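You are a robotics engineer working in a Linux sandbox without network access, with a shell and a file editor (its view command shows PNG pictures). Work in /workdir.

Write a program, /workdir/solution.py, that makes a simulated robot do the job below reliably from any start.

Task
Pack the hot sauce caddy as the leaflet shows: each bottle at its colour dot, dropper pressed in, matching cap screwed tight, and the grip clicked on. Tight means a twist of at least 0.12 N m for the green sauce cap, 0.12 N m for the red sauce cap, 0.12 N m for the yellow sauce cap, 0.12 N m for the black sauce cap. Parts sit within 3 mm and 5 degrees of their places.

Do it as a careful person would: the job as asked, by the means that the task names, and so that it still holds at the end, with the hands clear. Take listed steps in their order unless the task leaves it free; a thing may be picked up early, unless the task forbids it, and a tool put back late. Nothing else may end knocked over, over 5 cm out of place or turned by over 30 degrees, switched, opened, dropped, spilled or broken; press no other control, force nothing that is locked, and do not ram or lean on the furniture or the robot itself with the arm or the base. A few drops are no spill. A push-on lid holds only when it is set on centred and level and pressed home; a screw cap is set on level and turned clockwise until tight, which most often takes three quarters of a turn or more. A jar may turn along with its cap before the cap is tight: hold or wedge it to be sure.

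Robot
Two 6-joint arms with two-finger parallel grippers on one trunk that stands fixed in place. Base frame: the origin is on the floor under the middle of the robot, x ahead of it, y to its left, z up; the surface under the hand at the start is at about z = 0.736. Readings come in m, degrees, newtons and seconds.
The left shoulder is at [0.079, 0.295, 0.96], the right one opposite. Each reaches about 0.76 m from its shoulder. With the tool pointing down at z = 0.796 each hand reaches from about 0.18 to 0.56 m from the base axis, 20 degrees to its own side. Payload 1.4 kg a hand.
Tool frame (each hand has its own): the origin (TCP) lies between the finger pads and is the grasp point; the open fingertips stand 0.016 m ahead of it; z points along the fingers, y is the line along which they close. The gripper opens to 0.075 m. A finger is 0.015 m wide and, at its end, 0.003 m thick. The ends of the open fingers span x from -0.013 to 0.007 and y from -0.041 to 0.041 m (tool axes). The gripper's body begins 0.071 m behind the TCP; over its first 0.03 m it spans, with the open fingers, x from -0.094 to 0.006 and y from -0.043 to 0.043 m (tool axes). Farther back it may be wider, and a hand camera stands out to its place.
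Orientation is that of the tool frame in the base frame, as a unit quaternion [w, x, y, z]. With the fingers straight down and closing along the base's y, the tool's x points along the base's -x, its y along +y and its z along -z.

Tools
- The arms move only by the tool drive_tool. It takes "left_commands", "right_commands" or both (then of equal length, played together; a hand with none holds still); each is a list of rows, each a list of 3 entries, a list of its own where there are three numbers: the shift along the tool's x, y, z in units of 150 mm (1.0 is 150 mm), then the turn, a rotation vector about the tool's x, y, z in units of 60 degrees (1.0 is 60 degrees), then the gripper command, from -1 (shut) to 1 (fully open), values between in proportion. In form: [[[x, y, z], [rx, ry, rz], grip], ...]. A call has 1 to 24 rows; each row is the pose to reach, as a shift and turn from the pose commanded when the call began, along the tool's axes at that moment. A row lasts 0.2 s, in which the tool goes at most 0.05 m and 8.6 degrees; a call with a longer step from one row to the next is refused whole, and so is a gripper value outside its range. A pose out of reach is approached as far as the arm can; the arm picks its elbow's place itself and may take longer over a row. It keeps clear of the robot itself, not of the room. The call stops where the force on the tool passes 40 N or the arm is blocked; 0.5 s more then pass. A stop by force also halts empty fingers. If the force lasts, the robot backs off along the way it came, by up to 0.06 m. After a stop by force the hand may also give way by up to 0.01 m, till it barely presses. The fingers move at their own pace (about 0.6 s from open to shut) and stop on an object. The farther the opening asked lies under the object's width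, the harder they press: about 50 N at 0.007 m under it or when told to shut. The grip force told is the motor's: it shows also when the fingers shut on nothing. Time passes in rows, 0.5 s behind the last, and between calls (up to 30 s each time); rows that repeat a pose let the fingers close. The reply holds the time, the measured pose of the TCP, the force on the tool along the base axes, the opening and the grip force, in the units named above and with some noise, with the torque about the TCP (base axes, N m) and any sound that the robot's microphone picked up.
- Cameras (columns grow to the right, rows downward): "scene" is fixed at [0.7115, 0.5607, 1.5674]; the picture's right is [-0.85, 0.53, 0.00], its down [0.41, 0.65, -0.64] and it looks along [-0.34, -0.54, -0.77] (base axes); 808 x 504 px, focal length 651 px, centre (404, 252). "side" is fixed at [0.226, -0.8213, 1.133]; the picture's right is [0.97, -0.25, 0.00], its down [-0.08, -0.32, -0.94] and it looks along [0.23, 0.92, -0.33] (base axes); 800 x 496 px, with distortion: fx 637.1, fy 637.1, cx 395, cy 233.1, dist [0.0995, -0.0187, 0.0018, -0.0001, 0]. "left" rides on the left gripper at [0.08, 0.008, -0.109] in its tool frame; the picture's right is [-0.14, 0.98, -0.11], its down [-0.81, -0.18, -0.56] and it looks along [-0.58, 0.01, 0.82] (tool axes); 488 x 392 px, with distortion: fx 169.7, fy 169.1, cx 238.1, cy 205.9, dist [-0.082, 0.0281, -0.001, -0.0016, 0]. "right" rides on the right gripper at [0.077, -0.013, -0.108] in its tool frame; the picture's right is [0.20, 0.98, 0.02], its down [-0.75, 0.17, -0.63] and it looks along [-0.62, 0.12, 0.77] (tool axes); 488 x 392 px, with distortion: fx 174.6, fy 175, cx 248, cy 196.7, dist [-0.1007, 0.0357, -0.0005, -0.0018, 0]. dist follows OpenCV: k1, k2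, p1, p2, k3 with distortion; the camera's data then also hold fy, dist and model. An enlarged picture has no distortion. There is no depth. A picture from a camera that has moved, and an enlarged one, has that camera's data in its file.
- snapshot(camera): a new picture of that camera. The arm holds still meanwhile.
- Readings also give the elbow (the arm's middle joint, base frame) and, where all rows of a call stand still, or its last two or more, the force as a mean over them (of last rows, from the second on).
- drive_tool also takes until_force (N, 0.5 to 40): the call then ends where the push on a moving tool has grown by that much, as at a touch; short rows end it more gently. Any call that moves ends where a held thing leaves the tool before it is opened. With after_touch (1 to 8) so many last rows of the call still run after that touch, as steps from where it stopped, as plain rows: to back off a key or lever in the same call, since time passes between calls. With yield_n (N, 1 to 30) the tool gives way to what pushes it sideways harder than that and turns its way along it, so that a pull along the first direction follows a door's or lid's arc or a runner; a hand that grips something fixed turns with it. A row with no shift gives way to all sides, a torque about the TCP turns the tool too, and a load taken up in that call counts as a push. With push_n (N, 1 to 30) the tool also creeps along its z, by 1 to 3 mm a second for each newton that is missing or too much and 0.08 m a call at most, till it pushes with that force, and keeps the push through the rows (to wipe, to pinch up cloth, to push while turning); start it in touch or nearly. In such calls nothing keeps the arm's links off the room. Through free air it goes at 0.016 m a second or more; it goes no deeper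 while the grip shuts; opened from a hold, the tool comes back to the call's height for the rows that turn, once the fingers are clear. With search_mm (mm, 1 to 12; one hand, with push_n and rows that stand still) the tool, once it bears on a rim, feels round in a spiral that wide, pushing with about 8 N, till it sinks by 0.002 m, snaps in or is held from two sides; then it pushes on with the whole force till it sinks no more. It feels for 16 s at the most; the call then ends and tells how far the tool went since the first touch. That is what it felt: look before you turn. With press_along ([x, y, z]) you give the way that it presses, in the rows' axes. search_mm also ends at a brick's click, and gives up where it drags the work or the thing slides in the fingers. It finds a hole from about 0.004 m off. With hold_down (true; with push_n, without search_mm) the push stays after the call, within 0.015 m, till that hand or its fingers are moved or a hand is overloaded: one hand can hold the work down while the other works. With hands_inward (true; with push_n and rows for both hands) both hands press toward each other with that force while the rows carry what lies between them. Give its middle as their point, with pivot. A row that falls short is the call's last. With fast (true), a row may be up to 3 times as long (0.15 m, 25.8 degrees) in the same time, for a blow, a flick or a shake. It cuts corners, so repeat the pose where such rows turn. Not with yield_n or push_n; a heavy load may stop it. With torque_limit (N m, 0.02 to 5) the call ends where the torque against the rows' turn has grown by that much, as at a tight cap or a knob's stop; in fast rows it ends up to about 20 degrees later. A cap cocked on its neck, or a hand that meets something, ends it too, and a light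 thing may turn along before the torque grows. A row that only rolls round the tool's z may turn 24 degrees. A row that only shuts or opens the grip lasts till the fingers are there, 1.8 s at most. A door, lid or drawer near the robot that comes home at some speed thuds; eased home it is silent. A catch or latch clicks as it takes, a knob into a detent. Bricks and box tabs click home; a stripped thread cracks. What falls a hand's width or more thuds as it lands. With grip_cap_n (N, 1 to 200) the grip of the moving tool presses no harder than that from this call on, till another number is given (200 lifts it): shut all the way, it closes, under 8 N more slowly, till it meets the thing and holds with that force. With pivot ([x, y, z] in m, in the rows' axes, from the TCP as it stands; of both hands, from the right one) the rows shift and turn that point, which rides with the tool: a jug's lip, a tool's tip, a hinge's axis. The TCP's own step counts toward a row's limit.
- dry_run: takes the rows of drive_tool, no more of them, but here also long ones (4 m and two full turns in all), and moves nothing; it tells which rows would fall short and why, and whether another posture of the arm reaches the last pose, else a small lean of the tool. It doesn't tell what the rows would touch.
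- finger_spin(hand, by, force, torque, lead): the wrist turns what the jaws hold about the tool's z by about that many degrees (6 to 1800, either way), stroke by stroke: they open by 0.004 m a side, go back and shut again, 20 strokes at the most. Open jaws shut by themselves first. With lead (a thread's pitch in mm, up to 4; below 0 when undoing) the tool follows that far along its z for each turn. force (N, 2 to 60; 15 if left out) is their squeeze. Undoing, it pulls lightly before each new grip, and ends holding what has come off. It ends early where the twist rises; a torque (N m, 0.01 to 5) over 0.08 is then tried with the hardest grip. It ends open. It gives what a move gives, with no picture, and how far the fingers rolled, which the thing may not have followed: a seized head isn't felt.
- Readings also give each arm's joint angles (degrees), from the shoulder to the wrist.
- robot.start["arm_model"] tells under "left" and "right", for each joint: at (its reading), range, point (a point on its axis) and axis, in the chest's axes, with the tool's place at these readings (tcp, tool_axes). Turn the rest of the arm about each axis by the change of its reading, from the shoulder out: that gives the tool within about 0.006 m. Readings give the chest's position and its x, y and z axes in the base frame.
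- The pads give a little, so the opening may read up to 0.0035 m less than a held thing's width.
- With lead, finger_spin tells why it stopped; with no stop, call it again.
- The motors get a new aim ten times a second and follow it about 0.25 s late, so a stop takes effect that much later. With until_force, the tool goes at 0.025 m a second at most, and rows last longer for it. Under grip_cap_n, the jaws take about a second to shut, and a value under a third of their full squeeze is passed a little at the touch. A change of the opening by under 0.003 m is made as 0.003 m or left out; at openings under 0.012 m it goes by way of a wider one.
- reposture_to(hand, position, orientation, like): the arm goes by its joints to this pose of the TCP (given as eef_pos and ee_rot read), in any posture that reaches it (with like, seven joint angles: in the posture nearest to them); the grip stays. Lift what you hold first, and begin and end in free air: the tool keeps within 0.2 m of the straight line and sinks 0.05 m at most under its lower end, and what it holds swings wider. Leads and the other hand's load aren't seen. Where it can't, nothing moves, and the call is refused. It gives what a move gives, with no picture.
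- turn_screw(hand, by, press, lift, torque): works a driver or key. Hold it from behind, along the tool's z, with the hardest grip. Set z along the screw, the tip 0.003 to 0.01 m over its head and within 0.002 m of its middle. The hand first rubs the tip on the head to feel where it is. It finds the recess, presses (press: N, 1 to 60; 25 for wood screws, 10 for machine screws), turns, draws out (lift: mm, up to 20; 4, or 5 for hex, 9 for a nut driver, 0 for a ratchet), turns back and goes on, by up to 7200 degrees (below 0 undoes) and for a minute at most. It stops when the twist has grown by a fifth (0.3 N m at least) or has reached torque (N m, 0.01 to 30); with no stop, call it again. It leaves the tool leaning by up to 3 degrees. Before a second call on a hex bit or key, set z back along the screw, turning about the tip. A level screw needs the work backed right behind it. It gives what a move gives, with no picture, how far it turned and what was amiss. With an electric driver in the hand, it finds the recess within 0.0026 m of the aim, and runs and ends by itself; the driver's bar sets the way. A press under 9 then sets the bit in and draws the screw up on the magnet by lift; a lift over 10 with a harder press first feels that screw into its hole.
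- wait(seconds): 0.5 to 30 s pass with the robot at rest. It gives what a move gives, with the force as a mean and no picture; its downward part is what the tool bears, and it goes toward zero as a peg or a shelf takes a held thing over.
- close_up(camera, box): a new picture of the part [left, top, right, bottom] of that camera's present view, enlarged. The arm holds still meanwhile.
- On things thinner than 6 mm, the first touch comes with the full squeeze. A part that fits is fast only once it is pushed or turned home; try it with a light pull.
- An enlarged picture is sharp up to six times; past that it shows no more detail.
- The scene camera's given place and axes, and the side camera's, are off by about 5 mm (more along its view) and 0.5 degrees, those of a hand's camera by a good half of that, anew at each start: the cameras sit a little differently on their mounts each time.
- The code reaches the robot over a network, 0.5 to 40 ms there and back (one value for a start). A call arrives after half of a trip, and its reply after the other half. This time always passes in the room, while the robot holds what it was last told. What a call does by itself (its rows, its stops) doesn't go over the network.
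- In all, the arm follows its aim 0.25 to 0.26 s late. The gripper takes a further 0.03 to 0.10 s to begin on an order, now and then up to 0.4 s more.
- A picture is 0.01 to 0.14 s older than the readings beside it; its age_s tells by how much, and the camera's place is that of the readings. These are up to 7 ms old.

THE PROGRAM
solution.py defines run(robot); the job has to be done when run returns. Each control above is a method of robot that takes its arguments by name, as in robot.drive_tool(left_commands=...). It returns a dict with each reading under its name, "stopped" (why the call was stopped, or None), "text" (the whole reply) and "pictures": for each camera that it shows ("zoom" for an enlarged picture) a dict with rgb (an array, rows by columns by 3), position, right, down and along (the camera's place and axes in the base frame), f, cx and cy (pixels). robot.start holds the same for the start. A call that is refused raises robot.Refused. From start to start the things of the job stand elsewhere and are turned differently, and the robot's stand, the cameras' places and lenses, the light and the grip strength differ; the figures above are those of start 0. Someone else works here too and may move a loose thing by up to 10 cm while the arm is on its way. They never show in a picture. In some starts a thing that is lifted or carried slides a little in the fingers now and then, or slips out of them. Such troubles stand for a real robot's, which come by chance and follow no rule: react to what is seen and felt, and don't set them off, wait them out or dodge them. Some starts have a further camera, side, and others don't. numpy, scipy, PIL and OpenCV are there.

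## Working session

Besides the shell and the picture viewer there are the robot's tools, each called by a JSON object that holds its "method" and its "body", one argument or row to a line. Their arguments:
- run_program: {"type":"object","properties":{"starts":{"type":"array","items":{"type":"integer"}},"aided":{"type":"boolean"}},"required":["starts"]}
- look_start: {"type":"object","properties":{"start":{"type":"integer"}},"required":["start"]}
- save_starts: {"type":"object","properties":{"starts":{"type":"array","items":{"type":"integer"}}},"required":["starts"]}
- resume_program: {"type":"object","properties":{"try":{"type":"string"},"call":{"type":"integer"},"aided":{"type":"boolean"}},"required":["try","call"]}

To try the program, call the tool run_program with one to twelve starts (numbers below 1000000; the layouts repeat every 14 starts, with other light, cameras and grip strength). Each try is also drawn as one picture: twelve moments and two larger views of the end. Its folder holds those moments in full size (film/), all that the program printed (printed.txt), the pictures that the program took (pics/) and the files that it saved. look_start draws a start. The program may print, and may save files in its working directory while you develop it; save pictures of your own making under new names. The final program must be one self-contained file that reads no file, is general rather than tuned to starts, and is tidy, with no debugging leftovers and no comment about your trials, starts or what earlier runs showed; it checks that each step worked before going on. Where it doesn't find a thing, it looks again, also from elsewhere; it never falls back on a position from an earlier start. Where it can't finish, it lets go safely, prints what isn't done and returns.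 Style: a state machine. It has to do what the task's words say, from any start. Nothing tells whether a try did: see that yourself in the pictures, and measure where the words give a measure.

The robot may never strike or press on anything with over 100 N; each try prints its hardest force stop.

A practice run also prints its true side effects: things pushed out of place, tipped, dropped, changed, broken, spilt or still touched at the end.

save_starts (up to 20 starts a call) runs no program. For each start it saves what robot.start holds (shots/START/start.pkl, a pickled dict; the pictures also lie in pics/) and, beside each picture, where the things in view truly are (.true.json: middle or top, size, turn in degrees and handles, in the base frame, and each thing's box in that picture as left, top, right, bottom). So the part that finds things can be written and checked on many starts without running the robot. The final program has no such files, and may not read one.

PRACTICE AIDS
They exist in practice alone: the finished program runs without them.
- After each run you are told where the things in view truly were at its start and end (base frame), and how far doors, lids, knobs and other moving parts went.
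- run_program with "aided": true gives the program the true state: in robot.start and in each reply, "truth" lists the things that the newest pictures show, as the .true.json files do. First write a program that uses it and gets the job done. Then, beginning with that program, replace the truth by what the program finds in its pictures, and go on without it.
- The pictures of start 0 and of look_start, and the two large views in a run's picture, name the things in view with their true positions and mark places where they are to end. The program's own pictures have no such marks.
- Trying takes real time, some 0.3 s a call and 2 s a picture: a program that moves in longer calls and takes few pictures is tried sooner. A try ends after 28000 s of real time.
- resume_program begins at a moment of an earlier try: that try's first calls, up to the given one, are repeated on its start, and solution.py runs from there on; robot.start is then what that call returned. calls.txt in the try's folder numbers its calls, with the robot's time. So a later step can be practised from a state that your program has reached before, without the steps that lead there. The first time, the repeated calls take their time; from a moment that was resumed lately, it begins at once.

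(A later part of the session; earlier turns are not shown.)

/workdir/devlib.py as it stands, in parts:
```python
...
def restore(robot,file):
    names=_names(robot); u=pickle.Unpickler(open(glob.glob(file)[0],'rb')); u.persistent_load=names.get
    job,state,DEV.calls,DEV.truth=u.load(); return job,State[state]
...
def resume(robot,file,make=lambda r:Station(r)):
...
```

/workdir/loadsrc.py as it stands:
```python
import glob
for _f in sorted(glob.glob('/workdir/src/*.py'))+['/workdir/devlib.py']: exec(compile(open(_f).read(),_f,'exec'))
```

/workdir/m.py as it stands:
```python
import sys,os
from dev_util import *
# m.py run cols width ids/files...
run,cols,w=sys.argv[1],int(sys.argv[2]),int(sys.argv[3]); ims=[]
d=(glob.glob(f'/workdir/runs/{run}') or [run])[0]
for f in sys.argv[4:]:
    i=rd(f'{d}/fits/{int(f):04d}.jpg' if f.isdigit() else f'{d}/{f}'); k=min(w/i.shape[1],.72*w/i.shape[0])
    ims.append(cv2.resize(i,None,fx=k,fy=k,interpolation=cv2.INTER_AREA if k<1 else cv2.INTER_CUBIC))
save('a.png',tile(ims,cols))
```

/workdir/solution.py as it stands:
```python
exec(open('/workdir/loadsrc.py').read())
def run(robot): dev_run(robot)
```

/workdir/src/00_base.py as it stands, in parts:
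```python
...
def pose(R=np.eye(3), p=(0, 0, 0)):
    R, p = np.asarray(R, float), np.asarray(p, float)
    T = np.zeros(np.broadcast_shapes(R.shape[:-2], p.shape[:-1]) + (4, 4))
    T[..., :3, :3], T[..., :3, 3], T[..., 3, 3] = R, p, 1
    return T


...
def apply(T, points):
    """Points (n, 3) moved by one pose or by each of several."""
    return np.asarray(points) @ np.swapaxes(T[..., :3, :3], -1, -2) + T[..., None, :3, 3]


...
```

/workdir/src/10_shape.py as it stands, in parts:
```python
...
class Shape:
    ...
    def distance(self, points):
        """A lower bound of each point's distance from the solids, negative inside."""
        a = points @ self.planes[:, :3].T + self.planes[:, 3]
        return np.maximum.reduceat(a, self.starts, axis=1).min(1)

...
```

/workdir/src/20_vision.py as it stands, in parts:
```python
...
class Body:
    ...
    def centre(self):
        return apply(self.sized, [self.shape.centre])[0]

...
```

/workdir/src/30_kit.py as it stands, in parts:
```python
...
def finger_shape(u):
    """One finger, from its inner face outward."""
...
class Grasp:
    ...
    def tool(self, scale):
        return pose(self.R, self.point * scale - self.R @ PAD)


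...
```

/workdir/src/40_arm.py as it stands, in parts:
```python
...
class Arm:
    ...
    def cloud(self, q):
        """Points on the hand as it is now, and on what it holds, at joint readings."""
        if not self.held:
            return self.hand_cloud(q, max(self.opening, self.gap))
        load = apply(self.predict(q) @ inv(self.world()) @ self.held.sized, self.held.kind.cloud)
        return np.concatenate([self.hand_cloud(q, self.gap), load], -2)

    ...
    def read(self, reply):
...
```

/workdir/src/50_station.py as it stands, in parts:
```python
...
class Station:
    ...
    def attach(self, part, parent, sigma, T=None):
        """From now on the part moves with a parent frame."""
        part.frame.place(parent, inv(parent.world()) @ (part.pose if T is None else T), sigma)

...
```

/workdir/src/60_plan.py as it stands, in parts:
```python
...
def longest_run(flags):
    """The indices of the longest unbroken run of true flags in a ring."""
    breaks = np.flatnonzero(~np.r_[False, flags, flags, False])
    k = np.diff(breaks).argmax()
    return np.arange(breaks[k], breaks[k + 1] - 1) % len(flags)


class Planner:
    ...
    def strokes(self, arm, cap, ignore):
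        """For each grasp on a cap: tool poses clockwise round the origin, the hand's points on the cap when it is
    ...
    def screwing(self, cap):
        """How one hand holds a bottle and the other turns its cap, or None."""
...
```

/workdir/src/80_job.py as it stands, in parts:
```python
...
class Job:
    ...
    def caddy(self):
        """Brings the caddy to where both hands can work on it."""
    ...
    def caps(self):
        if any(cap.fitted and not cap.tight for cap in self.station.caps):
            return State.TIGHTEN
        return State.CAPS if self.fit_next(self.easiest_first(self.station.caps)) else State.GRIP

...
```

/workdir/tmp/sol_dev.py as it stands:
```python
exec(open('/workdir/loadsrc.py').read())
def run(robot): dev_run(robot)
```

```bash
cd /workdir
cat > L <<'EOF'
#!/bin/bash
# L run from to [width] [-f]
awk -v a=$2 -v b=$3 '{n=substr($1,2)+0} n>=a&&n<=b' /workdir/runs/$1/log.txt | { [ "$5" = -f ] && grep -v "settle\|route" || grep -v "  fit\|settle\|route\|candidate"; } | sed 's/  */ /g;s/\[ /[/g' | cut -c1-${4:-150}
EOF
chmod +x L; ./L 030_start0 0 330 150 | grep -v found; grep -h "grasp.*dropper\|grasp green bottle" runs/030_start{2,3,11}/log.txt | cut -c1-150
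```

```text
[0] STATE SURVEY t 0 cpu 0
[103] STATE CADDY t 9 cpu 17
[103] berth 2.6 [390.0 0.0 738.3] 0.0
[116] grasp caddy [559.6 32.4 763.1] yaw 163.4 tilt 0.0 | true [557.0 30.0 762.0] yaw -17.0 tilt 0 miss 0.5 gap 7.3 of 7.5
[121] held caddy [558.4 32.0 780.5] yaw 163.3 tilt 0.3 | true [557.0 30.0 779.0] yaw -17.0 tilt 0 [0.2 -0.0 0.1] [-0.2 -0.0 -0.7]
[138] put down caddy [390.4 -0.4 763.7] yaw 179.9 tilt 0.0 | true [389.0 -2.0 762.0] yaw 0.0 tilt 0
[138] STATE DOTS t 65 cpu 20
[142] dots [[0.0, 0.0, 0.0, 12.0], [0.0, 0.0, 12.0, 0.0], [0.0, 18.0, 0.0, 0.0], [12.0, 0.0, 0.0, 0.0]] [(np.float64(30.0), (3, 2, 0, 1)), (np.float64
[142] STATE DIVIDERS t 65 cpu 20
[142] fetch low divider direct 2.6 plan 2.6 right [15.6 2.6 37.3] slant 5
[155] grasp low divider [571.0 -198.1 768.3] yaw 104.7 tilt 0.2 | true [568.0 -201.0 767.0] yaw 104.0 tilt 5 miss 0.7 gap 5.0 of 5.6
[160] held low divider [565.6 -199.1 793.2] yaw 104.5 tilt 4.2 | true [563.0 -201.0 791.0] yaw 104.0 tilt 5 [0.3 -0.1 0.2] [-1.0 -1.7 -0.5]
[170] line_up 6.83 low divider [390.4 -0.6 825.1] yaw -90.1 tilt 0.6 | true [388.0 -2.0 823.0] yaw -90.0 tilt 1 || caddy [390.4 -0.5 763.8] yaw 180.0 
[184] line_up 0.42 low divider [391.1 -0.1 814.3] yaw -90.0 tilt 0.4 | true [389.0 -1.0 812.0] yaw -90.0 tilt 1 || caddy [390.4 -0.4 763.8] yaw 180.0 
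[185] peck 0 [0.9 -0.6 42.5] t[-0.2 0.1] y0.1 of 45.1 [-0.5 -0.5 0.5]
[188] press 8 [-0.4 -1.0 -1.2] t[0.2 0.2] y-0.1 [-0.3 0.5 6.1] []
[188] down [-0.4 -1.0 -1.2] t[0.2 0.2] y-0.1 [-0.3 0.5 6.1]
[200] inserted [-0.3 -0.3 -0.2] t[-0.0 0.2] y0.0 low divider [389.6 -0.3 766.0] yaw -90.0 tilt 0.3 | true [388.0 -2.0 764.0] yaw -90.0 tilt 0 || caddy
[200] judge low divider True [-0.3 -0.3 -0.2] t[-0.0 0.2] y0.0
[200] STATE DIVIDERS t 118 cpu 25
[200] fetch tall divider direct 1.5 plan 1.5 right [0.0 4.6 159.1] slant 30
[209] TROUBLE DIVIDERS the tall divider isn't where it was
[209] STATE RECOVER t 124 cpu 26
[220] STATE SURVEY t 144 cpu 27
[330] STATE CADDY t 152 cpu 38
[330] STATE DOTS t 152 cpu 38
[330] STATE DIVIDERS t 152 cpu 38
[330] fetch tall divider direct inf plan inf
[330] TROUBLE DIVIDERS no hand can move the tall divider
[330] STATE RECOVER t 152 cpu 39
[396] grasp green bottle [439.0 241.4 822.4] yaw -0.4 tilt 0.3 | true [438.0 241.0 823.0] yaw -80.0 tilt 0 miss 0.8 gap 20.9 of 21.1
[459] grasp green bottle [420.6  11.8 818.4] yaw 89.9 tilt 0.7 | true [419.0  12.0 819.0] yaw 11.0 tilt 0 miss 0.8 gap 20.9 of 21.1
[633] grasp dropper [ 336.2 -307.5  765.4] yaw 16.1 tilt 0.7 | true [ 334.0 -307.0  765.0] yaw 89.0 tilt 1 miss 0.9 gap 10.8 of 12.1
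[706] grasp dropper [ 372.1 -393.4  755.9] yaw -6.3 tilt 0.7 | true [ 378.0 -396.0  756.0] yaw 102.0 tilt 0 miss 0.8 gap 17.6 of 12.1
[760] grasp dropper [ 380.4 -395.9  756.1] yaw -7.4 tilt 0.5 | true [ 379.0 -395.0  755.0] yaw 102.0 tilt 0 miss 0.5 gap 10.4 of 12.1
[830] grasp dropper [ 439.0 -396.9  755.9] yaw 3.0 tilt 0.7 | true [ 437.0 -398.0  755.0] yaw -42.0 tilt 0 miss 0.6 gap 10.8 of 12.1
[880] grasp dropper [ 545.2 -272.7  764.8] yaw -3.5 tilt 0.6 | true [ 545.0 -273.0  768.0] yaw -89.0 tilt 1 miss 0.8 gap 10.8 of 12.1
[1023] grasp green bottle [417.0  12.5 819.0] yaw 179.9 tilt 0.3 | true [416.0  12.0 819.0] yaw 11.0 tilt 0 miss 0.9 gap 27.4 of 21.9
[1067] grasp green bottle [416.7  12.5 818.9] yaw 179.9 tilt 0.3 | true [415.0  12.0 819.0] yaw 11.0 tilt 1 miss 1.1 gap 27.0 of 21.9
[1109] grasp green bottle [417.1  13.4 818.9] yaw 179.9 tilt 0.6 | true [415.0  12.0 819.0] yaw 11.0 tilt 1 miss 0.9 gap 26.6 of 21.9
[1152] grasp green bottle [417.0  12.0 818.7] yaw 179.9 tilt 0.7 | true [415.0  12.0 819.0] yaw 11.0 tilt 0 miss 0.6 gap 27.7 of 21.9
[1198] grasp green bottle [416.9  12.0 818.7] yaw 179.9 tilt 0.8 | true [415.0  12.0 819.0] yaw 11.0 tilt 1 miss 0.6 gap 28.1 of 21.9
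[1241] grasp green bottle [417.2  11.8 818.6] yaw 179.9 tilt 0.8 | true [416.0  12.0 819.0] yaw 11.0 tilt 0 miss 0.8 gap 28.1 of 21.9
[454] grasp green bottle [514.6 281.8 812.0] yaw -178.3 tilt 0.1 | true [513.0 286.0 810.0] yaw 59.0 tilt 0 miss 0.2 gap 20.7 of 21.4
[771] grasp dropper [361.1 -96.0 745.3] yaw -2.3 tilt 0.3 | true [360.0 -92.0 742.0] yaw 76.0 tilt 0 miss 1.2 gap 18.0 of 12.2
[826] grasp dropper [361.2 -95.2 745.2] yaw -2.9 tilt 0.2 | true [360.0 -92.0 744.0] yaw 76.0 tilt 0 miss 0.7 gap 10.8 of 12.3
[896] grasp dropper [ 434.8 -258.0  754.6] yaw 1.0 tilt 0.3 | true [ 433.0 -253.0  752.0] yaw 45.0 tilt 1 miss 2.3 gap 10.8 of 12.3
[948] grasp dropper [ 536.6 -292.3  744.9] yaw -13.9 tilt 0.9 | true [ 535.0 -289.0  743.0] yaw -43.0 tilt 4 miss 0.7 gap 11.1 of 12.3
[431] grasp green bottle [501.2 262.1 823.1] yaw 1.6 tilt 0.2 | true [497.0 260.0 822.0] yaw -138.0 tilt 0 miss 0.7 gap 21.3 of 22.1
[575] grasp dropper [ 444.6 -247.8  763.4] yaw 0.4 tilt 0.4 | true [ 442.0 -250.0  762.0] yaw 20.0 tilt 0 miss 0.5 gap 11.8 of 12.6
[640] grasp dropper [ 515.4 -310.4  753.4] yaw -0.6 tilt 0.4 | true [ 513.0 -314.0  753.0] yaw 151.0 tilt 1 miss 1.0 gap 11.8 of 12.6
[692] grasp dropper [ 591.5 -189.5  762.8] yaw 9.4 tilt 0.1 | true [ 589.0 -192.0  762.0] yaw -102.0 tilt 0 miss 0.8 gap 11.7 of 12.6
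[752] grasp dropper [ 316.0 -206.5  755.2] yaw -13.2 tilt 18.1 | true [ 313.0 -210.0  754.0] yaw -35.0 tilt 21 miss 0.4 gap 18.3 of 12.6
[795] grasp dropper [ 316.0 -206.0  755.2] yaw -16.7 tilt 18.4 | true [ 313.0 -209.0  754.0] yaw -34.0 tilt 20 miss 0.4 gap 11.6 of 12.6
```

```bash
cd /workdir && ls runs/030_start0/pics | sed -n '1,3p;240,262p' | tr '\n' ' '; du -sh runs/030_start0; sed -n '142,162p' runs/030_start0/calls.txt | cut -c1-120; ./L 030_start0 142 161 200 -f; grep route runs/030_start0/log.txt | head -8
```

```text
000_left.json 000_left.png 000_right.json 149_zoom.png 150_zoom.json 150_zoom.png 151_zoom.json 151_zoom.png 152_zoom.json 152_zoom.png 158_zoom.json 158_zoom.png 159_zoom.json 159_zoom.png 160_zoom.json 160_zoom.png 161_zoom.json 161_zoom.png 171_zoom.json 171_zoom.png 172_zoom.json 172_zoom.png 173_zoom.json 173_zoom.png 174_zoom.json 174_zoom.png 259M	runs/030_start0
142 65.2 s close_up
143 68.1 s drive_tool
144 73.5 s drive_tool
145 76.4 s drive_tool
146 76.5 s close_up
147 76.5 s close_up
148 76.6 s close_up
149 76.6 s close_up
150 78.4 s drive_tool
151 80.1 s drive_tool
152 81.4 s drive_tool
153 82.4 s drive_tool
154 83.3 s drive_tool
155 84.9 s drive_tool
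156 86.8 s drive_tool
157 86.8 s close_up
158 86.9 s close_up
159 86.9 s close_up
160 87.0 s close_up
161 94.9 s drive_tool
162 97.4 s drive_tool
[142] dots [[0.0, 0.0, 0.0, 12.0], [0.0, 0.0, 12.0, 0.0], [0.0, 18.0, 0.0, 0.0], [12.0, 0.0, 0.0, 0.0]] [(np.float64(30.0), (3, 2, 0, 1)), (np.float64(54.0), (3, 2, 1, 0))]
[142] STATE DIVIDERS t 65 cpu 20
[142] fetch low divider direct 2.6 plan 2.6 right [15.6 2.6 37.3] slant 5
[149] fit low divider x2 9 #82 le 0.91/0.8 d1.1 #83 ri 0.92/0.8 d2.6 #84 sc 0.95/0.8 d1.2 #85 si 0.95/0.8 d0.9
[155] grasp low divider [571.0 -198.1 768.3] yaw 104.7 tilt 0.2 | true [568.0 -201.0 767.0] yaw 104.0 tilt 5 miss 0.7 gap 5.0 of 5.6
[160] fit low divider x2 29 #86 le 0.91/0.6 d1.8 #87 ri 0.86/0.4 d2.0 #88 sc 0.80/0.6 d1.9 #89 si 0.92/0.7 d1.8
[160] held low divider [565.6 -199.1 793.2] yaw 104.5 tilt 4.2 | true [563.0 -201.0 791.0] yaw 104.0 tilt 5 [0.3 -0.1 0.2] [-1.0 -1.7 -0.5]
[1] route left short 0.0 [30.0 30.0] 32
[4] route right short 0.0 [30.0 30.0] 18
[103] route left short 0.0 [30.0 30.0] 60
[104] route right short 0.0 [30.0 15.9] 16
[121] route right short 0.7 [17.4 19.3] 23
[142] route left short 0.0 [30.0 30.0] 55
[143] route right short 0.0 [12.2 18.5] 23
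[160] route right short 0.0 [11.0 19.3] 31
```

```bash
cd /workdir && python3 m.py 030_start0 4 400 pics/147_zoom.png pics/148_zoom.png pics/149_zoom.png pics/150_zoom.png pics/158_zoom.png pics/159_zoom.png pics/160_zoom.png pics/161_zoom.png
```

```text
(no output)
```

View /workdir/tmp/a.png

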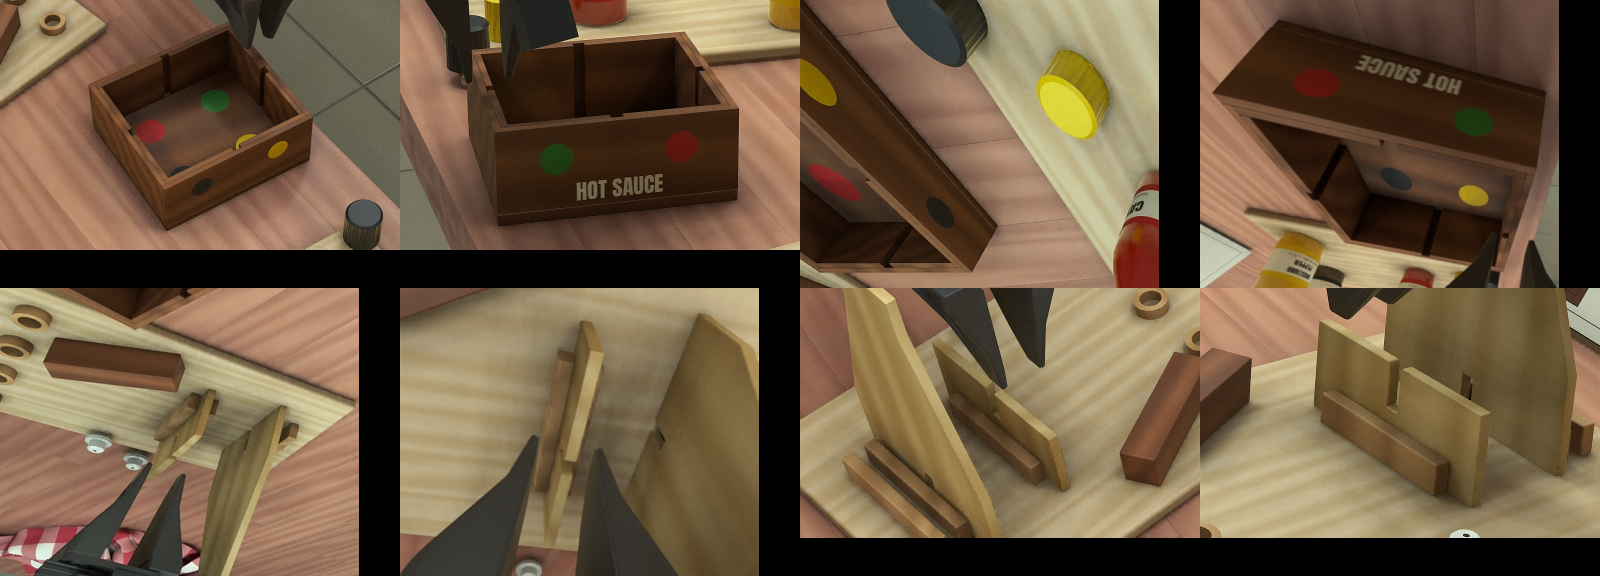

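```bash
cd /workdir && ls runs/030_start0/film | tr '\n' ' '; python3 m.py 030_start0 4 400 pics/171_zoom.png pics/172_zoom.png pics/173_zoom.png pics/174_zoom.png
```

```text
00_0s.png 01_19s.png 02_43s.png 03_60s.png 04_87s.png 05_107s.png 06_139s.png 07_166s.png 08_213s.png 09_256s.png 10_319s.png 11_374s.png 
```

View /workdir/tmp/a.png

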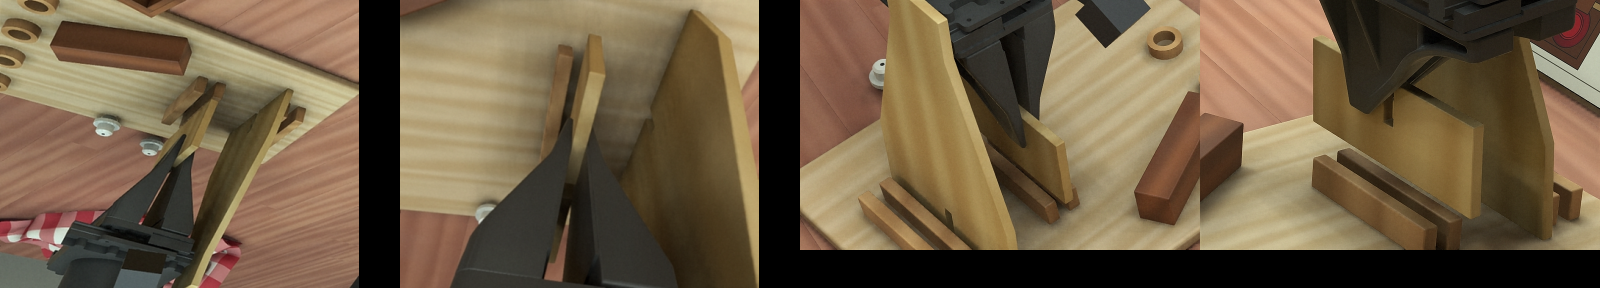

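```bash
cd /workdir && for s in 2 3 11; do grep -h "\] held" runs/030_start$s/log.txt | sed 's/  */ /g;s/\[ /[/g' | sed -E 's/^(\[[0-9]+\]) held ([a-z ]+) .*tilt [0-9]+ (\[.*)$/\1 \2 \3/' | tr '\n' ';'; echo; done; ./L 030_start3 445 560 140 | grep -v STATE;  ./L 030_start3 940 1010 140 | grep -v STATE
```

```text
[114] caddy [-0.0 -0.1 0.1] [-0.1 -0.1 -0.3];[153] low divider [-0.1 -0.2 0.1] [0.5 0.1 0.2];[201] tall divider [0.1 0.1 0.2] [0.1 0.0 -0.8];[287] red bottle [0.1 -0.1 -0.1] [-0.6 -0.2 0.4];[357] red bottle [-0.2 -0.1 -0.0] [-0.7 0.1 0.5];[401] green bottle [0.3 -2.7 0.0] [-2.6 0.3 8.6];[463] green bottle [-0.2 0.4 0.0] [0.3 0.0 -0.2];[498] yellow bottle [0.1 0.2 -0.1] [-0.0 -0.4 0.4];[561] black bottle [0.9 -0.2 0.2] [-0.1 -2.0 -0.5];[638] dropper [-0.1 -0.3 -0.0] [-0.4 0.2 0.4];[765] dropper [-0.6 0.5 0.0] [-0.2 0.4 0.6];[835] dropper [-0.7 -0.2 0.1] [0.2 0.3 0.4];[884] dropper [-0.4 -0.6 -0.0] [-0.9 0.2 -0.8];[944] green cap [0.1 -0.1 -0.0] [-0.5 0.1 0.1];
[120] caddy [0.2 -0.1 0.1] [0.2 -0.0 -0.2];[160] low divider [0.2 -0.1 0.3] [0.1 1.6 -0.3];[223] tall divider [0.2 0.2 0.2] [9.8 -0.3 15.9];[302] black bottle [0.2 0.0 0.0] [-0.4 -0.5 0.6];[405] black bottle [-0.2 0.2 -0.0] [0.5 -0.0 1.1];[459] green bottle [-0.2 -0.0 0.0] [-0.7 0.5 0.3];[530] yellow bottle [-0.2 -0.1 0.2] [-0.2 0.4 0.7];[586] yellow bottle [0.2 -1.1 -0.2] [-0.9 -0.6 -0.2];[630] red bottle [-0.3 0.0 -0.2] [-0.5 0.3 -0.1];[691] red bottle [-0.1 -0.1 0.0] [-0.8 0.5 1.0];[730] red bottle [0.0 -1.6 0.0] [-3.4 -0.0 -0.1];[831] dropper [0.0 -0.1 0.0] [-0.1 -0.0 -0.7];[901] dropper [-0.6 0.0 -0.0] [0.2 0.2 -0.0];[951] dropper [0.0 -2.4 -0.0] [0.5 0.1 0.0];
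[115] caddy [-0.0 -0.4 0.1] [-0.6 0.1 -0.7];[151] low divider [0.4 0.0 0.0] [0.2 1.4 0.6];[232] tall divider [0.3 0.6 0.0] [3.2 -1.0 0.4];[282] black bottle [0.2 -0.2 0.0] [-1.2 -0.3 0.0];[344] red bottle [-0.3 0.3 0.1] [0.4 0.5 0.2];[436] green bottle [-0.1 -0.0 0.0] [-0.1 0.7 0.3];[517] yellow bottle [0.1 0.1 -0.1] [0.2 -0.6 0.4];[579] dropper [-0.2 -0.2 0.0] [0.1 0.2 0.4];[644] dropper [-0.2 -0.2 -0.0] [0.9 0.1 0.8];[696] dropper [0.2 0.7 -0.1] [0.4 0.0 0.3];[800] dropper [0.5 -1.3 0.1] [0.1 -0.1 0.8];[893] black cap [-0.4 -0.0 0.1] [-1.2 0.2 -1.0];
[445] inserted [-0.3 -0.5 -0.4] t[0.0 0.0] black bottle [428.8 76.3 809.3] yaw 89.9 tilt 0.1 | true [427.0 80.0 807.0] yaw -89.0 tilt 0 || c
[445] judge black bottle True [-0.3 -0.5 -0.4] t[0.0 0.0]
[445] fetch green bottle direct 0.9 plan 0.9 left [-0.4 -0.4 128.6] slant 0
[454] grasp green bottle [514.6 281.8 812.0] yaw -178.3 tilt 0.1 | true [513.0 286.0 810.0] yaw 59.0 tilt 0 miss 0.2 gap 20.7 of 21.4
[459] held green bottle [516.9 281.7 830.9] yaw -178.3 tilt 0.2 | true [515.0 286.0 829.0] yaw 59.0 tilt 0 [-0.2 -0.0 0.0] [-0.7 0.5 0.3]
[469] line_up 7.63 green bottle [372.1 24.6 870.9] yaw 44.9 tilt 0.2 | true [370.0 28.0 868.0] yaw -78.0 tilt 1 || caddy [399.3 49.5 763.3] 
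[481] line_up 1.59 green bottle [371.7 23.9 858.6] yaw 44.7 tilt 0.2 | true [370.0 27.0 856.0] yaw -78.0 tilt 1 || caddy [399.4 49.5 763.3] 
[486] peck 0 [1.7 -1.5 41.7] t[-0.8 0.4] of 45.5 [-1.6 1.8 -1.8]
[503] down [-1.3 0.4 0.4] t[0.2 -0.2] [2.6 -2.8 -1.1]
[515] inserted [-1.4 0.2 -0.1] t[0.1 -0.2] green bottle [371.6 23.3 809.9] yaw 45.0 tilt 0.2 | true [370.0 27.0 807.0] yaw -77.0 tilt 0 || c
[515] judge green bottle True [-1.4 0.2 -0.1] t[0.1 -0.2]
[515] fetch yellow bottle direct 1.2 plan 1.2 left [-5.8 0.0 127.3] slant 38
[525] grasp yellow bottle [584.8 226.7 812.0] yaw 0.0 tilt 0.3 | true [584.0 231.0 810.0] yaw 77.0 tilt 0 miss 0.6 gap 20.7 of 21.4
[530] held yellow bottle [585.6 226.0 826.8] yaw -0.3 tilt 0.4 | true [584.0 231.0 825.0] yaw 77.0 tilt 0 [-0.2 -0.1 0.2] [-0.2 0.4 0.7]
[539] line_up 12.61 yellow bottle [373.6 81.7 872.4] yaw -73.7 tilt 1.3 | true [371.0 85.0 870.0] yaw 4.0 tilt 1 || caddy [399.4 49.5 763.4]
[550] line_up 0.72 yellow bottle [371.5 75.5 858.2] yaw -74.6 tilt 0.5 | true [369.0 79.0 856.0] yaw 3.0 tilt 1 || caddy [399.4 49.5 763.3] 
[551] peck 0 [1.3 -0.4 42.3] t[-0.5 0.1] of 45.5 [-1.6 0.2 -1.4]
[948] grasp dropper [536.6 -292.3 744.9] yaw -13.9 tilt 0.9 | true [535.0 -289.0 743.0] yaw -43.0 tilt 4 miss 0.7 gap 11.1 of 12.3
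[951] held dropper [533.4 -291.7 758.1] yaw -13.8 tilt 2.8 | true [532.0 -289.0 755.0] yaw -43.0 tilt 4 [0.0 -2.4 -0.0] [0.5 0.1 0.0]
[960] line_up 16.50 dropper [415.4 74.1 899.4] yaw 134.8 tilt 1.3 | true [413.0 78.0 897.0] yaw 106.0 tilt 2 || black bottle [428.8 76.3 809
[980] line_up 2.76 dropper [431.1 77.8 883.9] yaw 134.7 tilt 0.5 | true [429.0 82.0 882.0] yaw 106.0 tilt 1 || black bottle [428.8 76.4 809.
[998] line_up 1.68 dropper [428.8 76.3 882.0] yaw 135.0 tilt 0.4 | true [427.0 80.0 880.0] yaw 107.0 tilt 2 || black bottle [428.3 76.1 809.
```

```bash
cd /workdir && ./L 030_start3 551 630 130 | grep -v "STATE\|found"; awk '{n=substr($1,2)+0} n>=960&&n<=1080' runs/030_start3/log.txt | sed 's/  */ /g;s/\[ /[/g' | cut -c1-210 | grep -v "STATE\|route"
```

```text
[551] peck 0 [1.3 -0.4 42.3] t[-0.5 0.1] of 45.5 [-1.6 0.2 -1.4]
[563] down [-2.0 2.4 1.4] t[0.4 -0.4] [0.1 0.7 1.8]
[574] inserted [-2.2 2.0 0.3] t[-0.1 -0.0] yellow bottle [372.6 73.9 810.1] yaw -75.4 tilt 0.2 | true [371.0 77.0 807.0] yaw 2.0 t
[574] judge yellow bottle False [-2.2 2.0 0.3] t[-0.1 -0.0]
[574] fetch yellow bottle direct 1.7 plan 1.7 left [-5.8 0.0 127.3] slant 38
[582] grasp yellow bottle [372.3 75.4 810.5] yaw -75.4 tilt 0.5 | true [371.0 78.0 807.0] yaw 2.0 tilt 0 miss 0.4 gap 20.7 of 21.4
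[586] held yellow bottle [372.2 76.3 813.9] yaw -75.1 tilt 1.6 | true [371.0 78.0 809.0] yaw 2.0 tilt 0 [0.2 -1.1 -0.2] [-0.9 -0.6
[602] down [-0.4 0.4 1.1] t[0.1 -0.2] [-1.0 0.9 1.6]
[613] inserted [-0.7 -0.4 0.3] t[0.1 -0.1] yellow bottle [371.1 76.4 810.2] yaw -74.9 tilt 0.2 | true [369.0 80.0 807.0] yaw 2.0 t
[613] judge yellow bottle True [-0.7 -0.4 0.3] t[0.1 -0.1]
[613] fetch red bottle direct 2.5 plan 2.5 left [2.7 4.7 127.8] slant 30
[625] grasp red bottle [624.7 274.0 811.7] yaw -177.6 tilt 0.2 | true [623.0 279.0 810.0] yaw 135.0 tilt 0 miss 0.5 gap 20.7 of 21
[630] held red bottle [627.9 273.2 832.9] yaw -177.6 tilt 1.0 | true [627.0 278.0 831.0] yaw 135.0 tilt 1 [-0.3 0.0 -0.2] [-0.5 0.
[960] fit dropper x2 2 #483 le 0.89/0.5 d0.4 #484 ri 0.86/0.5 d0.3 #485 sc 0.89/0.3 d0.4 #486 si 0.93/0.6 d0.4
[960] line_up 16.50 dropper [415.4 74.1 899.4] yaw 134.8 tilt 1.3 | true [413.0 78.0 897.0] yaw 106.0 tilt 2 || black bottle [428.8 76.3 809.2] yaw 180.0 tilt 0.1 | true [427.0 80.0 807.0] yaw -89.0 tilt 0
[973] settle [4.9 7.7 1.9 1.9 5.7 6.2 1.5 1.5 2.3 0.8 2.3 1.3 1.0]
[976] fit black bottle x2 1 #487 le 0.90/0.6 d0.1 #488 sc 0.89/0.2 d0.1 #489 si 0.90/0.5 d0.1
[980] fit dropper x2 17 #490 le 0.80/0.4 d2.0 #491 ri 0.85/0.3 d1.2 #492 sc 0.91/0.5 d2.0 #493 si 0.94/0.6 d2.0
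[980] line_up 2.76 dropper [431.1 77.8 883.9] yaw 134.7 tilt 0.5 | true [429.0 82.0 882.0] yaw 106.0 tilt 1 || black bottle [428.8 76.4 809.2] yaw 179.9 tilt 0.1 | true [427.0 80.0 807.0] yaw -89.0 tilt 0
[992] settle [2.8 0.9 5.8 8.8 8.6 4.3 3.9 6.5 4.1 6.7 3.1 10.8 1.4]
[995] fit black bottle x2 12 #494 le 0.86/0.6 d0.6 #495 sc 0.89/0.2 d0.6 #496 si 0.91/0.5 d0.6
[998] fit dropper x2 5 #497 le 0.82/0.5 d1.0 #498 sc 0.92/0.5 d1.0 #499 si 0.92/0.6 d1.0
[998] line_up 1.68 dropper [428.8 76.3 882.0] yaw 135.0 tilt 0.4 | true [427.0 80.0 880.0] yaw 107.0 tilt 2 || black bottle [428.3 76.1 809.1] yaw 179.9 tilt 0.0 | true [426.0 80.0 807.0] yaw -89.0 tilt 0
[1010] settle [1.7 1.3 1.2 9.1 6.8 6.8 6.9 7.0 7.0 7.0 7.7 6.8 11.3]
[1013] fit black bottle x2 1 #500 le 0.89/0.6 d0.1 #501 sc 0.88/0.2 d0.1 #502 si 0.90/0.5 d0.1
[1016] fit dropper x2 26 #503 le 0.88/0.5 d2.3 #504 sc 0.90/0.2 d2.3 #505 si 0.92/0.6 d2.3
[1016] line_up 7.93 dropper [421.9 69.8 884.0] yaw 134.9 tilt 1.4 | true [420.0 74.0 882.0] yaw 107.0 tilt 0 || black bottle [428.3 76.0 809.2] yaw 179.9 tilt 0.0 | true [426.0 80.0 807.0] yaw -89.0 tilt 0
[1028] settle [7.9 8.0 8.1 8.7 7.3 8.3 7.6 8.2 8.5 8.0 8.2 7.6 6.8]
[1040] settle [6.8 3.5 8.8 2.0 2.4 4.8 5.6 5.6 5.8 5.6 6.2 6.4 5.1]
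[1041] peck 0 [8.8 8.4 1.7] t[-1.8 -1.7] of 5.6 [-0.5 -0.2 7.5]
[1042] press 3 [7.4 7.0 4.7] t[-1.4 -1.2] [0.0 0.4 7.6] []
[1043] press 6 [7.3 6.8 3.4] t[-1.4 -1.2] [-0.5 -0.8 5.7] []
[1044] press 9 [7.9 7.6 1.9] t[-1.6 -1.5] [-0.5 -1.0 9.3] []
[1045] press 12 [7.1 6.8 3.4] t[-1.3 -1.2] [-0.3 -0.1 14.9] []
[1046] press 15 [7.1 6.9 2.9] t[-1.3 -1.2] [-0.6 -0.8 16.3] []
[1047] press 18 [7.2 6.9 2.7] t[-1.3 -1.2] [-1.0 -0.9 18.8] []
[1047] down [7.2 6.9 2.7] t[-1.3 -1.2] [-1.0 -0.9 18.8]
[1054] fit black bottle x2 24 #506 le 0.85/0.6 d7.3 #507 sc 0.86/0.2 d7.2 #508 si 0.85/0.5 d7.2
[1057] fit dropper x2 0 #509 le !0.13/1.0 d0.0 #510 sc !0.38/0.4 d0.0 #511 si !0.23/1.0 d0.0
[1060] fit dropper x2 0 #512 le !0.18/1.0 d0.0 #513 sc !0.46/0.4 d0.0 #514 si !0.22/1.0 d0.0
[1060] TROUBLE DROPPERS the dropper isn't where it was
[1075] fit grip x2 4 #515 ri 0.98/1.0 d2.1 #516 sc 0.97/1.0 d0.1
[1078] fit green cap x2 4 #517 le 0.98/1.0 d1.9 #518 sc 0.97/0.8 d0.0 #519 si 0.99/1.0 d0.0
```

```bash
cd /workdir && grep -h "gap" runs/026*/log.txt | cut -c1-100; grep -h "screwing\|grasp black bottle" runs/030_start{2,11}/log.txt | cut -c1-150 | sed -n '2,3p;9,12p'; ./L 030_start2 936 1024 150 | grep -v STATE; ls runs/030_start2/ck | tr '\n' ' '; python3 - <<'EOF'
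exec(open('/workdir/loadsrc.py').read())
os.chdir('/workdir/tmp')
f=[f for f in sorted(glob.glob('/workdir/runs/030_start2/ck/*')) if int(f[-8:-4])<1023][-1]
j,s=restore(SimpleNamespace(),f); st=j.station; cap=st.caps[0]; t=time.time(); p=j.planner.screwing(cap); print(s,time.time()-t,p.hold[:3,3]/MM,p.hold[:3,2],p.hold[:3,0])
F=finger_shape(1).cloud(1*MM); 
for g in NECK_GRASPS:
    T=g.tool(1); print(round(g.slant/DEG),[w for w in np.arange(18,45,.5) if BOTTLE.shape.distance(apply(T,F+[0,w/2*MM,0])).min()>0][0],end='; ')
EOF
```

```text
[27] gap 28.099999999999998 [(array([417.0,  72.0, 819.0]), 125.0, 1), (array([417.0,  72.0, 888.0])
left_finger_gap: 0.024
right_finger_gap: 0.0335
[1008] screwing green cap right cost 7.8 slant 21 stroke 35
[1050] screwing green cap right cost 7.8 slant 21 stroke 35
[927] screwing black cap right cost 7.0 slant 21 stroke 40
[938] grasp black bottle [419.9  55.0 819.4] yaw -179.9 tilt 0.4 | true [416.0  52.0 819.0] yaw 25.0 tilt 0 miss 0.8 gap 28.8 of 22.9
[967] screwing black cap right cost 7.0 slant 21 stroke 40
[981] grasp black bottle [419.9  55.2 819.0] yaw -179.9 tilt 0.5 | true [416.0  52.0 819.0] yaw 25.0 tilt 0 miss 0.6 gap 28.7 of 22.9
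[940] grasp green cap [326.4 191.7 772.3] yaw 7.2 tilt 0.4 | true [325.0 192.0 772.0] yaw 156.0 tilt 0 miss 0.1 gap 25.6 of 26.2
[944] held green cap [325.1 189.6 783.0] yaw 7.2 tilt 0.9 | true [324.0 189.0 783.0] yaw 156.0 tilt 1 [0.1 -0.1 -0.0] [-0.5 0.1 0.1]
[955] line_up 6.85 green cap [418.3 15.9 919.7] yaw -0.3 tilt 0.8 | true [416.0 15.0 920.0] yaw 148.0 tilt 1 || green bottle [419.3 14.5 819.2] yaw 17
[969] line_up 1.76 green cap [419.9 16.4 905.0] yaw -0.0 tilt 0.6 | true [418.0 16.0 905.0] yaw 148.0 tilt 0 || green bottle [419.3 14.4 819.2] yaw 17
[991] line_up 0.79 green cap [419.5 14.9 904.7] yaw -0.1 tilt 0.8 | true [417.0 14.0 905.0] yaw 148.0 tilt 1 || green bottle [419.3 14.4 819.3] yaw 17
[994] peck 0 [0.4 0.2 4.8] t[-0.8 -1.4] of 9.4 [-1.3 -1.4 0.5]
[997] press 4 [2.5 1.4 -2.0] t[-0.4 -0.5] [0.6 0.5 2.7] []
[997] down [2.5 1.4 -2.0] t[-0.4 -0.5] [0.6 0.5 2.7]
[1008] inserted [0.2 -0.1 -1.6] t[-0.0 0.1] green cap [417.6 12.8 890.1] yaw -0.0 tilt 0.4 | true [416.0 12.0 890.0] yaw 148.0 tilt 0 || green bottle 
[1008] judge green cap True [0.2 -0.1 -1.6] t[-0.0 0.1]
[1008] screwing green cap right cost 7.8 slant 21 stroke 35
[1023] grasp green bottle [417.0 12.5 819.0] yaw 179.9 tilt 0.3 | true [416.0 12.0 819.0] yaw 11.0 tilt 0 miss 0.9 gap 27.4 of 21.9
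[1023] TROUBLE TIGHTEN the fingers missed the green bottle
0000.pkl 0099.pkl 0133.pkl 0137.pkl 0188.pkl 0271.pkl 0342.pkl 0382.pkl 0451.pkl 0485.pkl 0540.pkl 0623.pkl 0669.pkl 0695.pkl 0706.pkl 0717.pkl 0748.pkl 0820.pkl 0870.pkl 0927.pkl 1008.pkl 1023.pkl 1035.pkl 1050.pkl 1067.pkl 1079.pkl 1096.pkl 1109.pkl 1121.pkl 1139.pkl 1152.pkl 1164.pkl 1181.pkl 1198.pkl 1210.pkl 1225.pkl 1241.pkl 1253.pkl 1269.pkl State.TIGHTEN 0.35646700859069824 [ -2.1  -7.7 104.6] [ 0.3  0.9 -0.2] [0.1 0.2 1.0]
-84 32.0; -76 30.0; -68 29.5; -60 28.5; -52 28.5; 76 26.5; 84 26.5; 
```

```bash
cd /workdir && cat > tmp/t.py <<'EOF'
exec(open('/workdir/loadsrc.py').read())
os.chdir('/workdir/tmp')
j,s=restore(SimpleNamespace(),'/workdir/runs/030_start2/ck/1008.pkl'); st=j.station
for cap in st.caps:
    st.attach(cap,cap.base.frame,np.zeros(6),cap.seat); cap.entered=cap.fitted=True
for x,y in((.39,-.01),(.39,.06),(.36,0),(.42,0),(.33,0)):
  st.caddy.frame.T[:2,3]=x,y; print(x,y)
  for cap in st.caps:
    tops=[p for p in st.parts if p.base is cap.base]; p=j.planner.screwing(cap)
    print(' ',np.int32(cap.centre[:2]/MM),[[5*len(longest_run(f))-5 for g,t,pt,f in j.planner.strokes(a,cap,tops)] for a in st.arms],p and (p.turner.side,round(p.slant/DEG),5*len(p.stroke)-5,(cap.base.pose@p.hold)[:3,2]))
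EOF
python3 tmp/t.py
```

```text
0.39 -0.01
  [418  15] [[70, 55, 40, 40, 50, 65, 70], [20, 95, 70, 60, 35, 10, -5]] ('right', 21, 35, array([-0.3, -0.9, -0.2]))
  [360  14] [[20, 15, 25, 45, 60, 95, 110], [110, 100, 85, 65, 40, 30, 30]] ('right', 7, 40, array([-0.3, -0.9, -0.2]))
  [416 -34] [[-5, 20, 80, 60, 35, 10, 5], [65, 55, 45, 40, 60, 75, 85]] ('left', 21, 60, array([-0.3,  0.9, -0.2]))
  [362 -34] [[90, 110, 90, 65, 40, 25, 30], [35, 20, 25, 50, 65, 105, 120]] ('left', 21, 65, array([-0.3,  0.9, -0.2]))
0.39 0.06
  [418  85] [[75, 65, 45, 40, 50, 65, 70], [-5, -5, -5, 60, 35, 10, -5]] ('right', 21, 35, array([-0.3, -0.9, -0.2]))
  [360  84] [[30, 15, 25, 45, 60, 95, 110], [35, 80, 75, 65, 40, 15, 15]] ('right', 7, 45, array([-0.3, -0.9, -0.2]))
  [416  35] [[115, 95, 80, 60, 35, 10, 5], [35, 50, 20, 40, 55, 70, 80]] ('left', 28, 35, array([-0.2,  0.9, -0.4]))
  [362  35] [[115, 105, 90, 65, 40, 40, 35], [25, 15, 25, 50, 65, 105, 125]] ('left', 0, 25, array([-0.2,  0.8, -0.5]))
0.36 0
  [388  25] [[70, 55, 35, 40, 55, 70, 75], [45, 95, 70, 60, 35, 10, -5]] ('right', 21, 35, array([-0.3, -0.9, -0.2]))
  [330  24] [[20, 15, 25, 45, 60, 95, 110], [115, 100, 85, 65, 40, 30, 25]] ('right', 7, 40, array([-0.3, -0.9, -0.2]))
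  [386 -24] [[35, 95, 80, 60, 35, 10, 5], [65, 50, 45, 40, 60, 80, 90]] ('left', 21, 60, array([-0.3,  0.9, -0.2]))
  [332 -24] [[125, 110, 90, 65, 40, 25, 30], [30, 15, 25, 50, 65, 105, 125]] ('left', 21, 65, array([-0.3,  0.9, -0.2]))
0.42 0
  [448  25] [[45, 60, 30, 35, 40, 55, 65], [-5, -5, 70, 60, 35, 10, -5]] ('right', 21, 35, array([-0.3, -0.9, -0.2]))
  [390  24] [[25, 15, 25, 45, 60, 95, 110], [80, 95, 80, 65, 40, 25, 25]] ('right', 0, 40, array([-0.3, -0.9, -0.2]))
  [446 -24] [[-5, -5, 70, 60, 35, 10, 5], [60, 55, 45, 40, 55, 65, 75]] ('left', 21, 60, array([-0.3,  0.9, -0.2]))
  [392 -24] [[65, 105, 90, 65, 40, 25, 30], [35, 20, 25, 50, 65, 105, 120]] ('left', 21, 65, array([-0.3,  0.9, -0.2]))
0.33 0
  [358  25] [[65, 55, 35, 40, 55, 80, 80], [110, 95, 70, 60, 35, 10, -5]] ('right', 21, 35, array([-0.3, -0.9, -0.2]))
  [300  24] [[15, 15, 25, 45, 60, 95, 110], [120, 105, 85, 65, 40, 25, 25]] ('right', 7, 45, array([-0.3, -0.9, -0.2]))
  [356 -24] [[115, 95, 80, 60, 35, 10, 5], [60, 50, 40, 40, 60, 85, 95]] ('left', 21, 60, array([-0.5,  0.8, -0.2]))
  [302 -24] [[125, 110, 90, 65, 40, 25, 30], [25, 15, 25, 50, 65, 105, 125]] ('left', 21, 65, array([-0.3,  0.9, -0.2]))
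```

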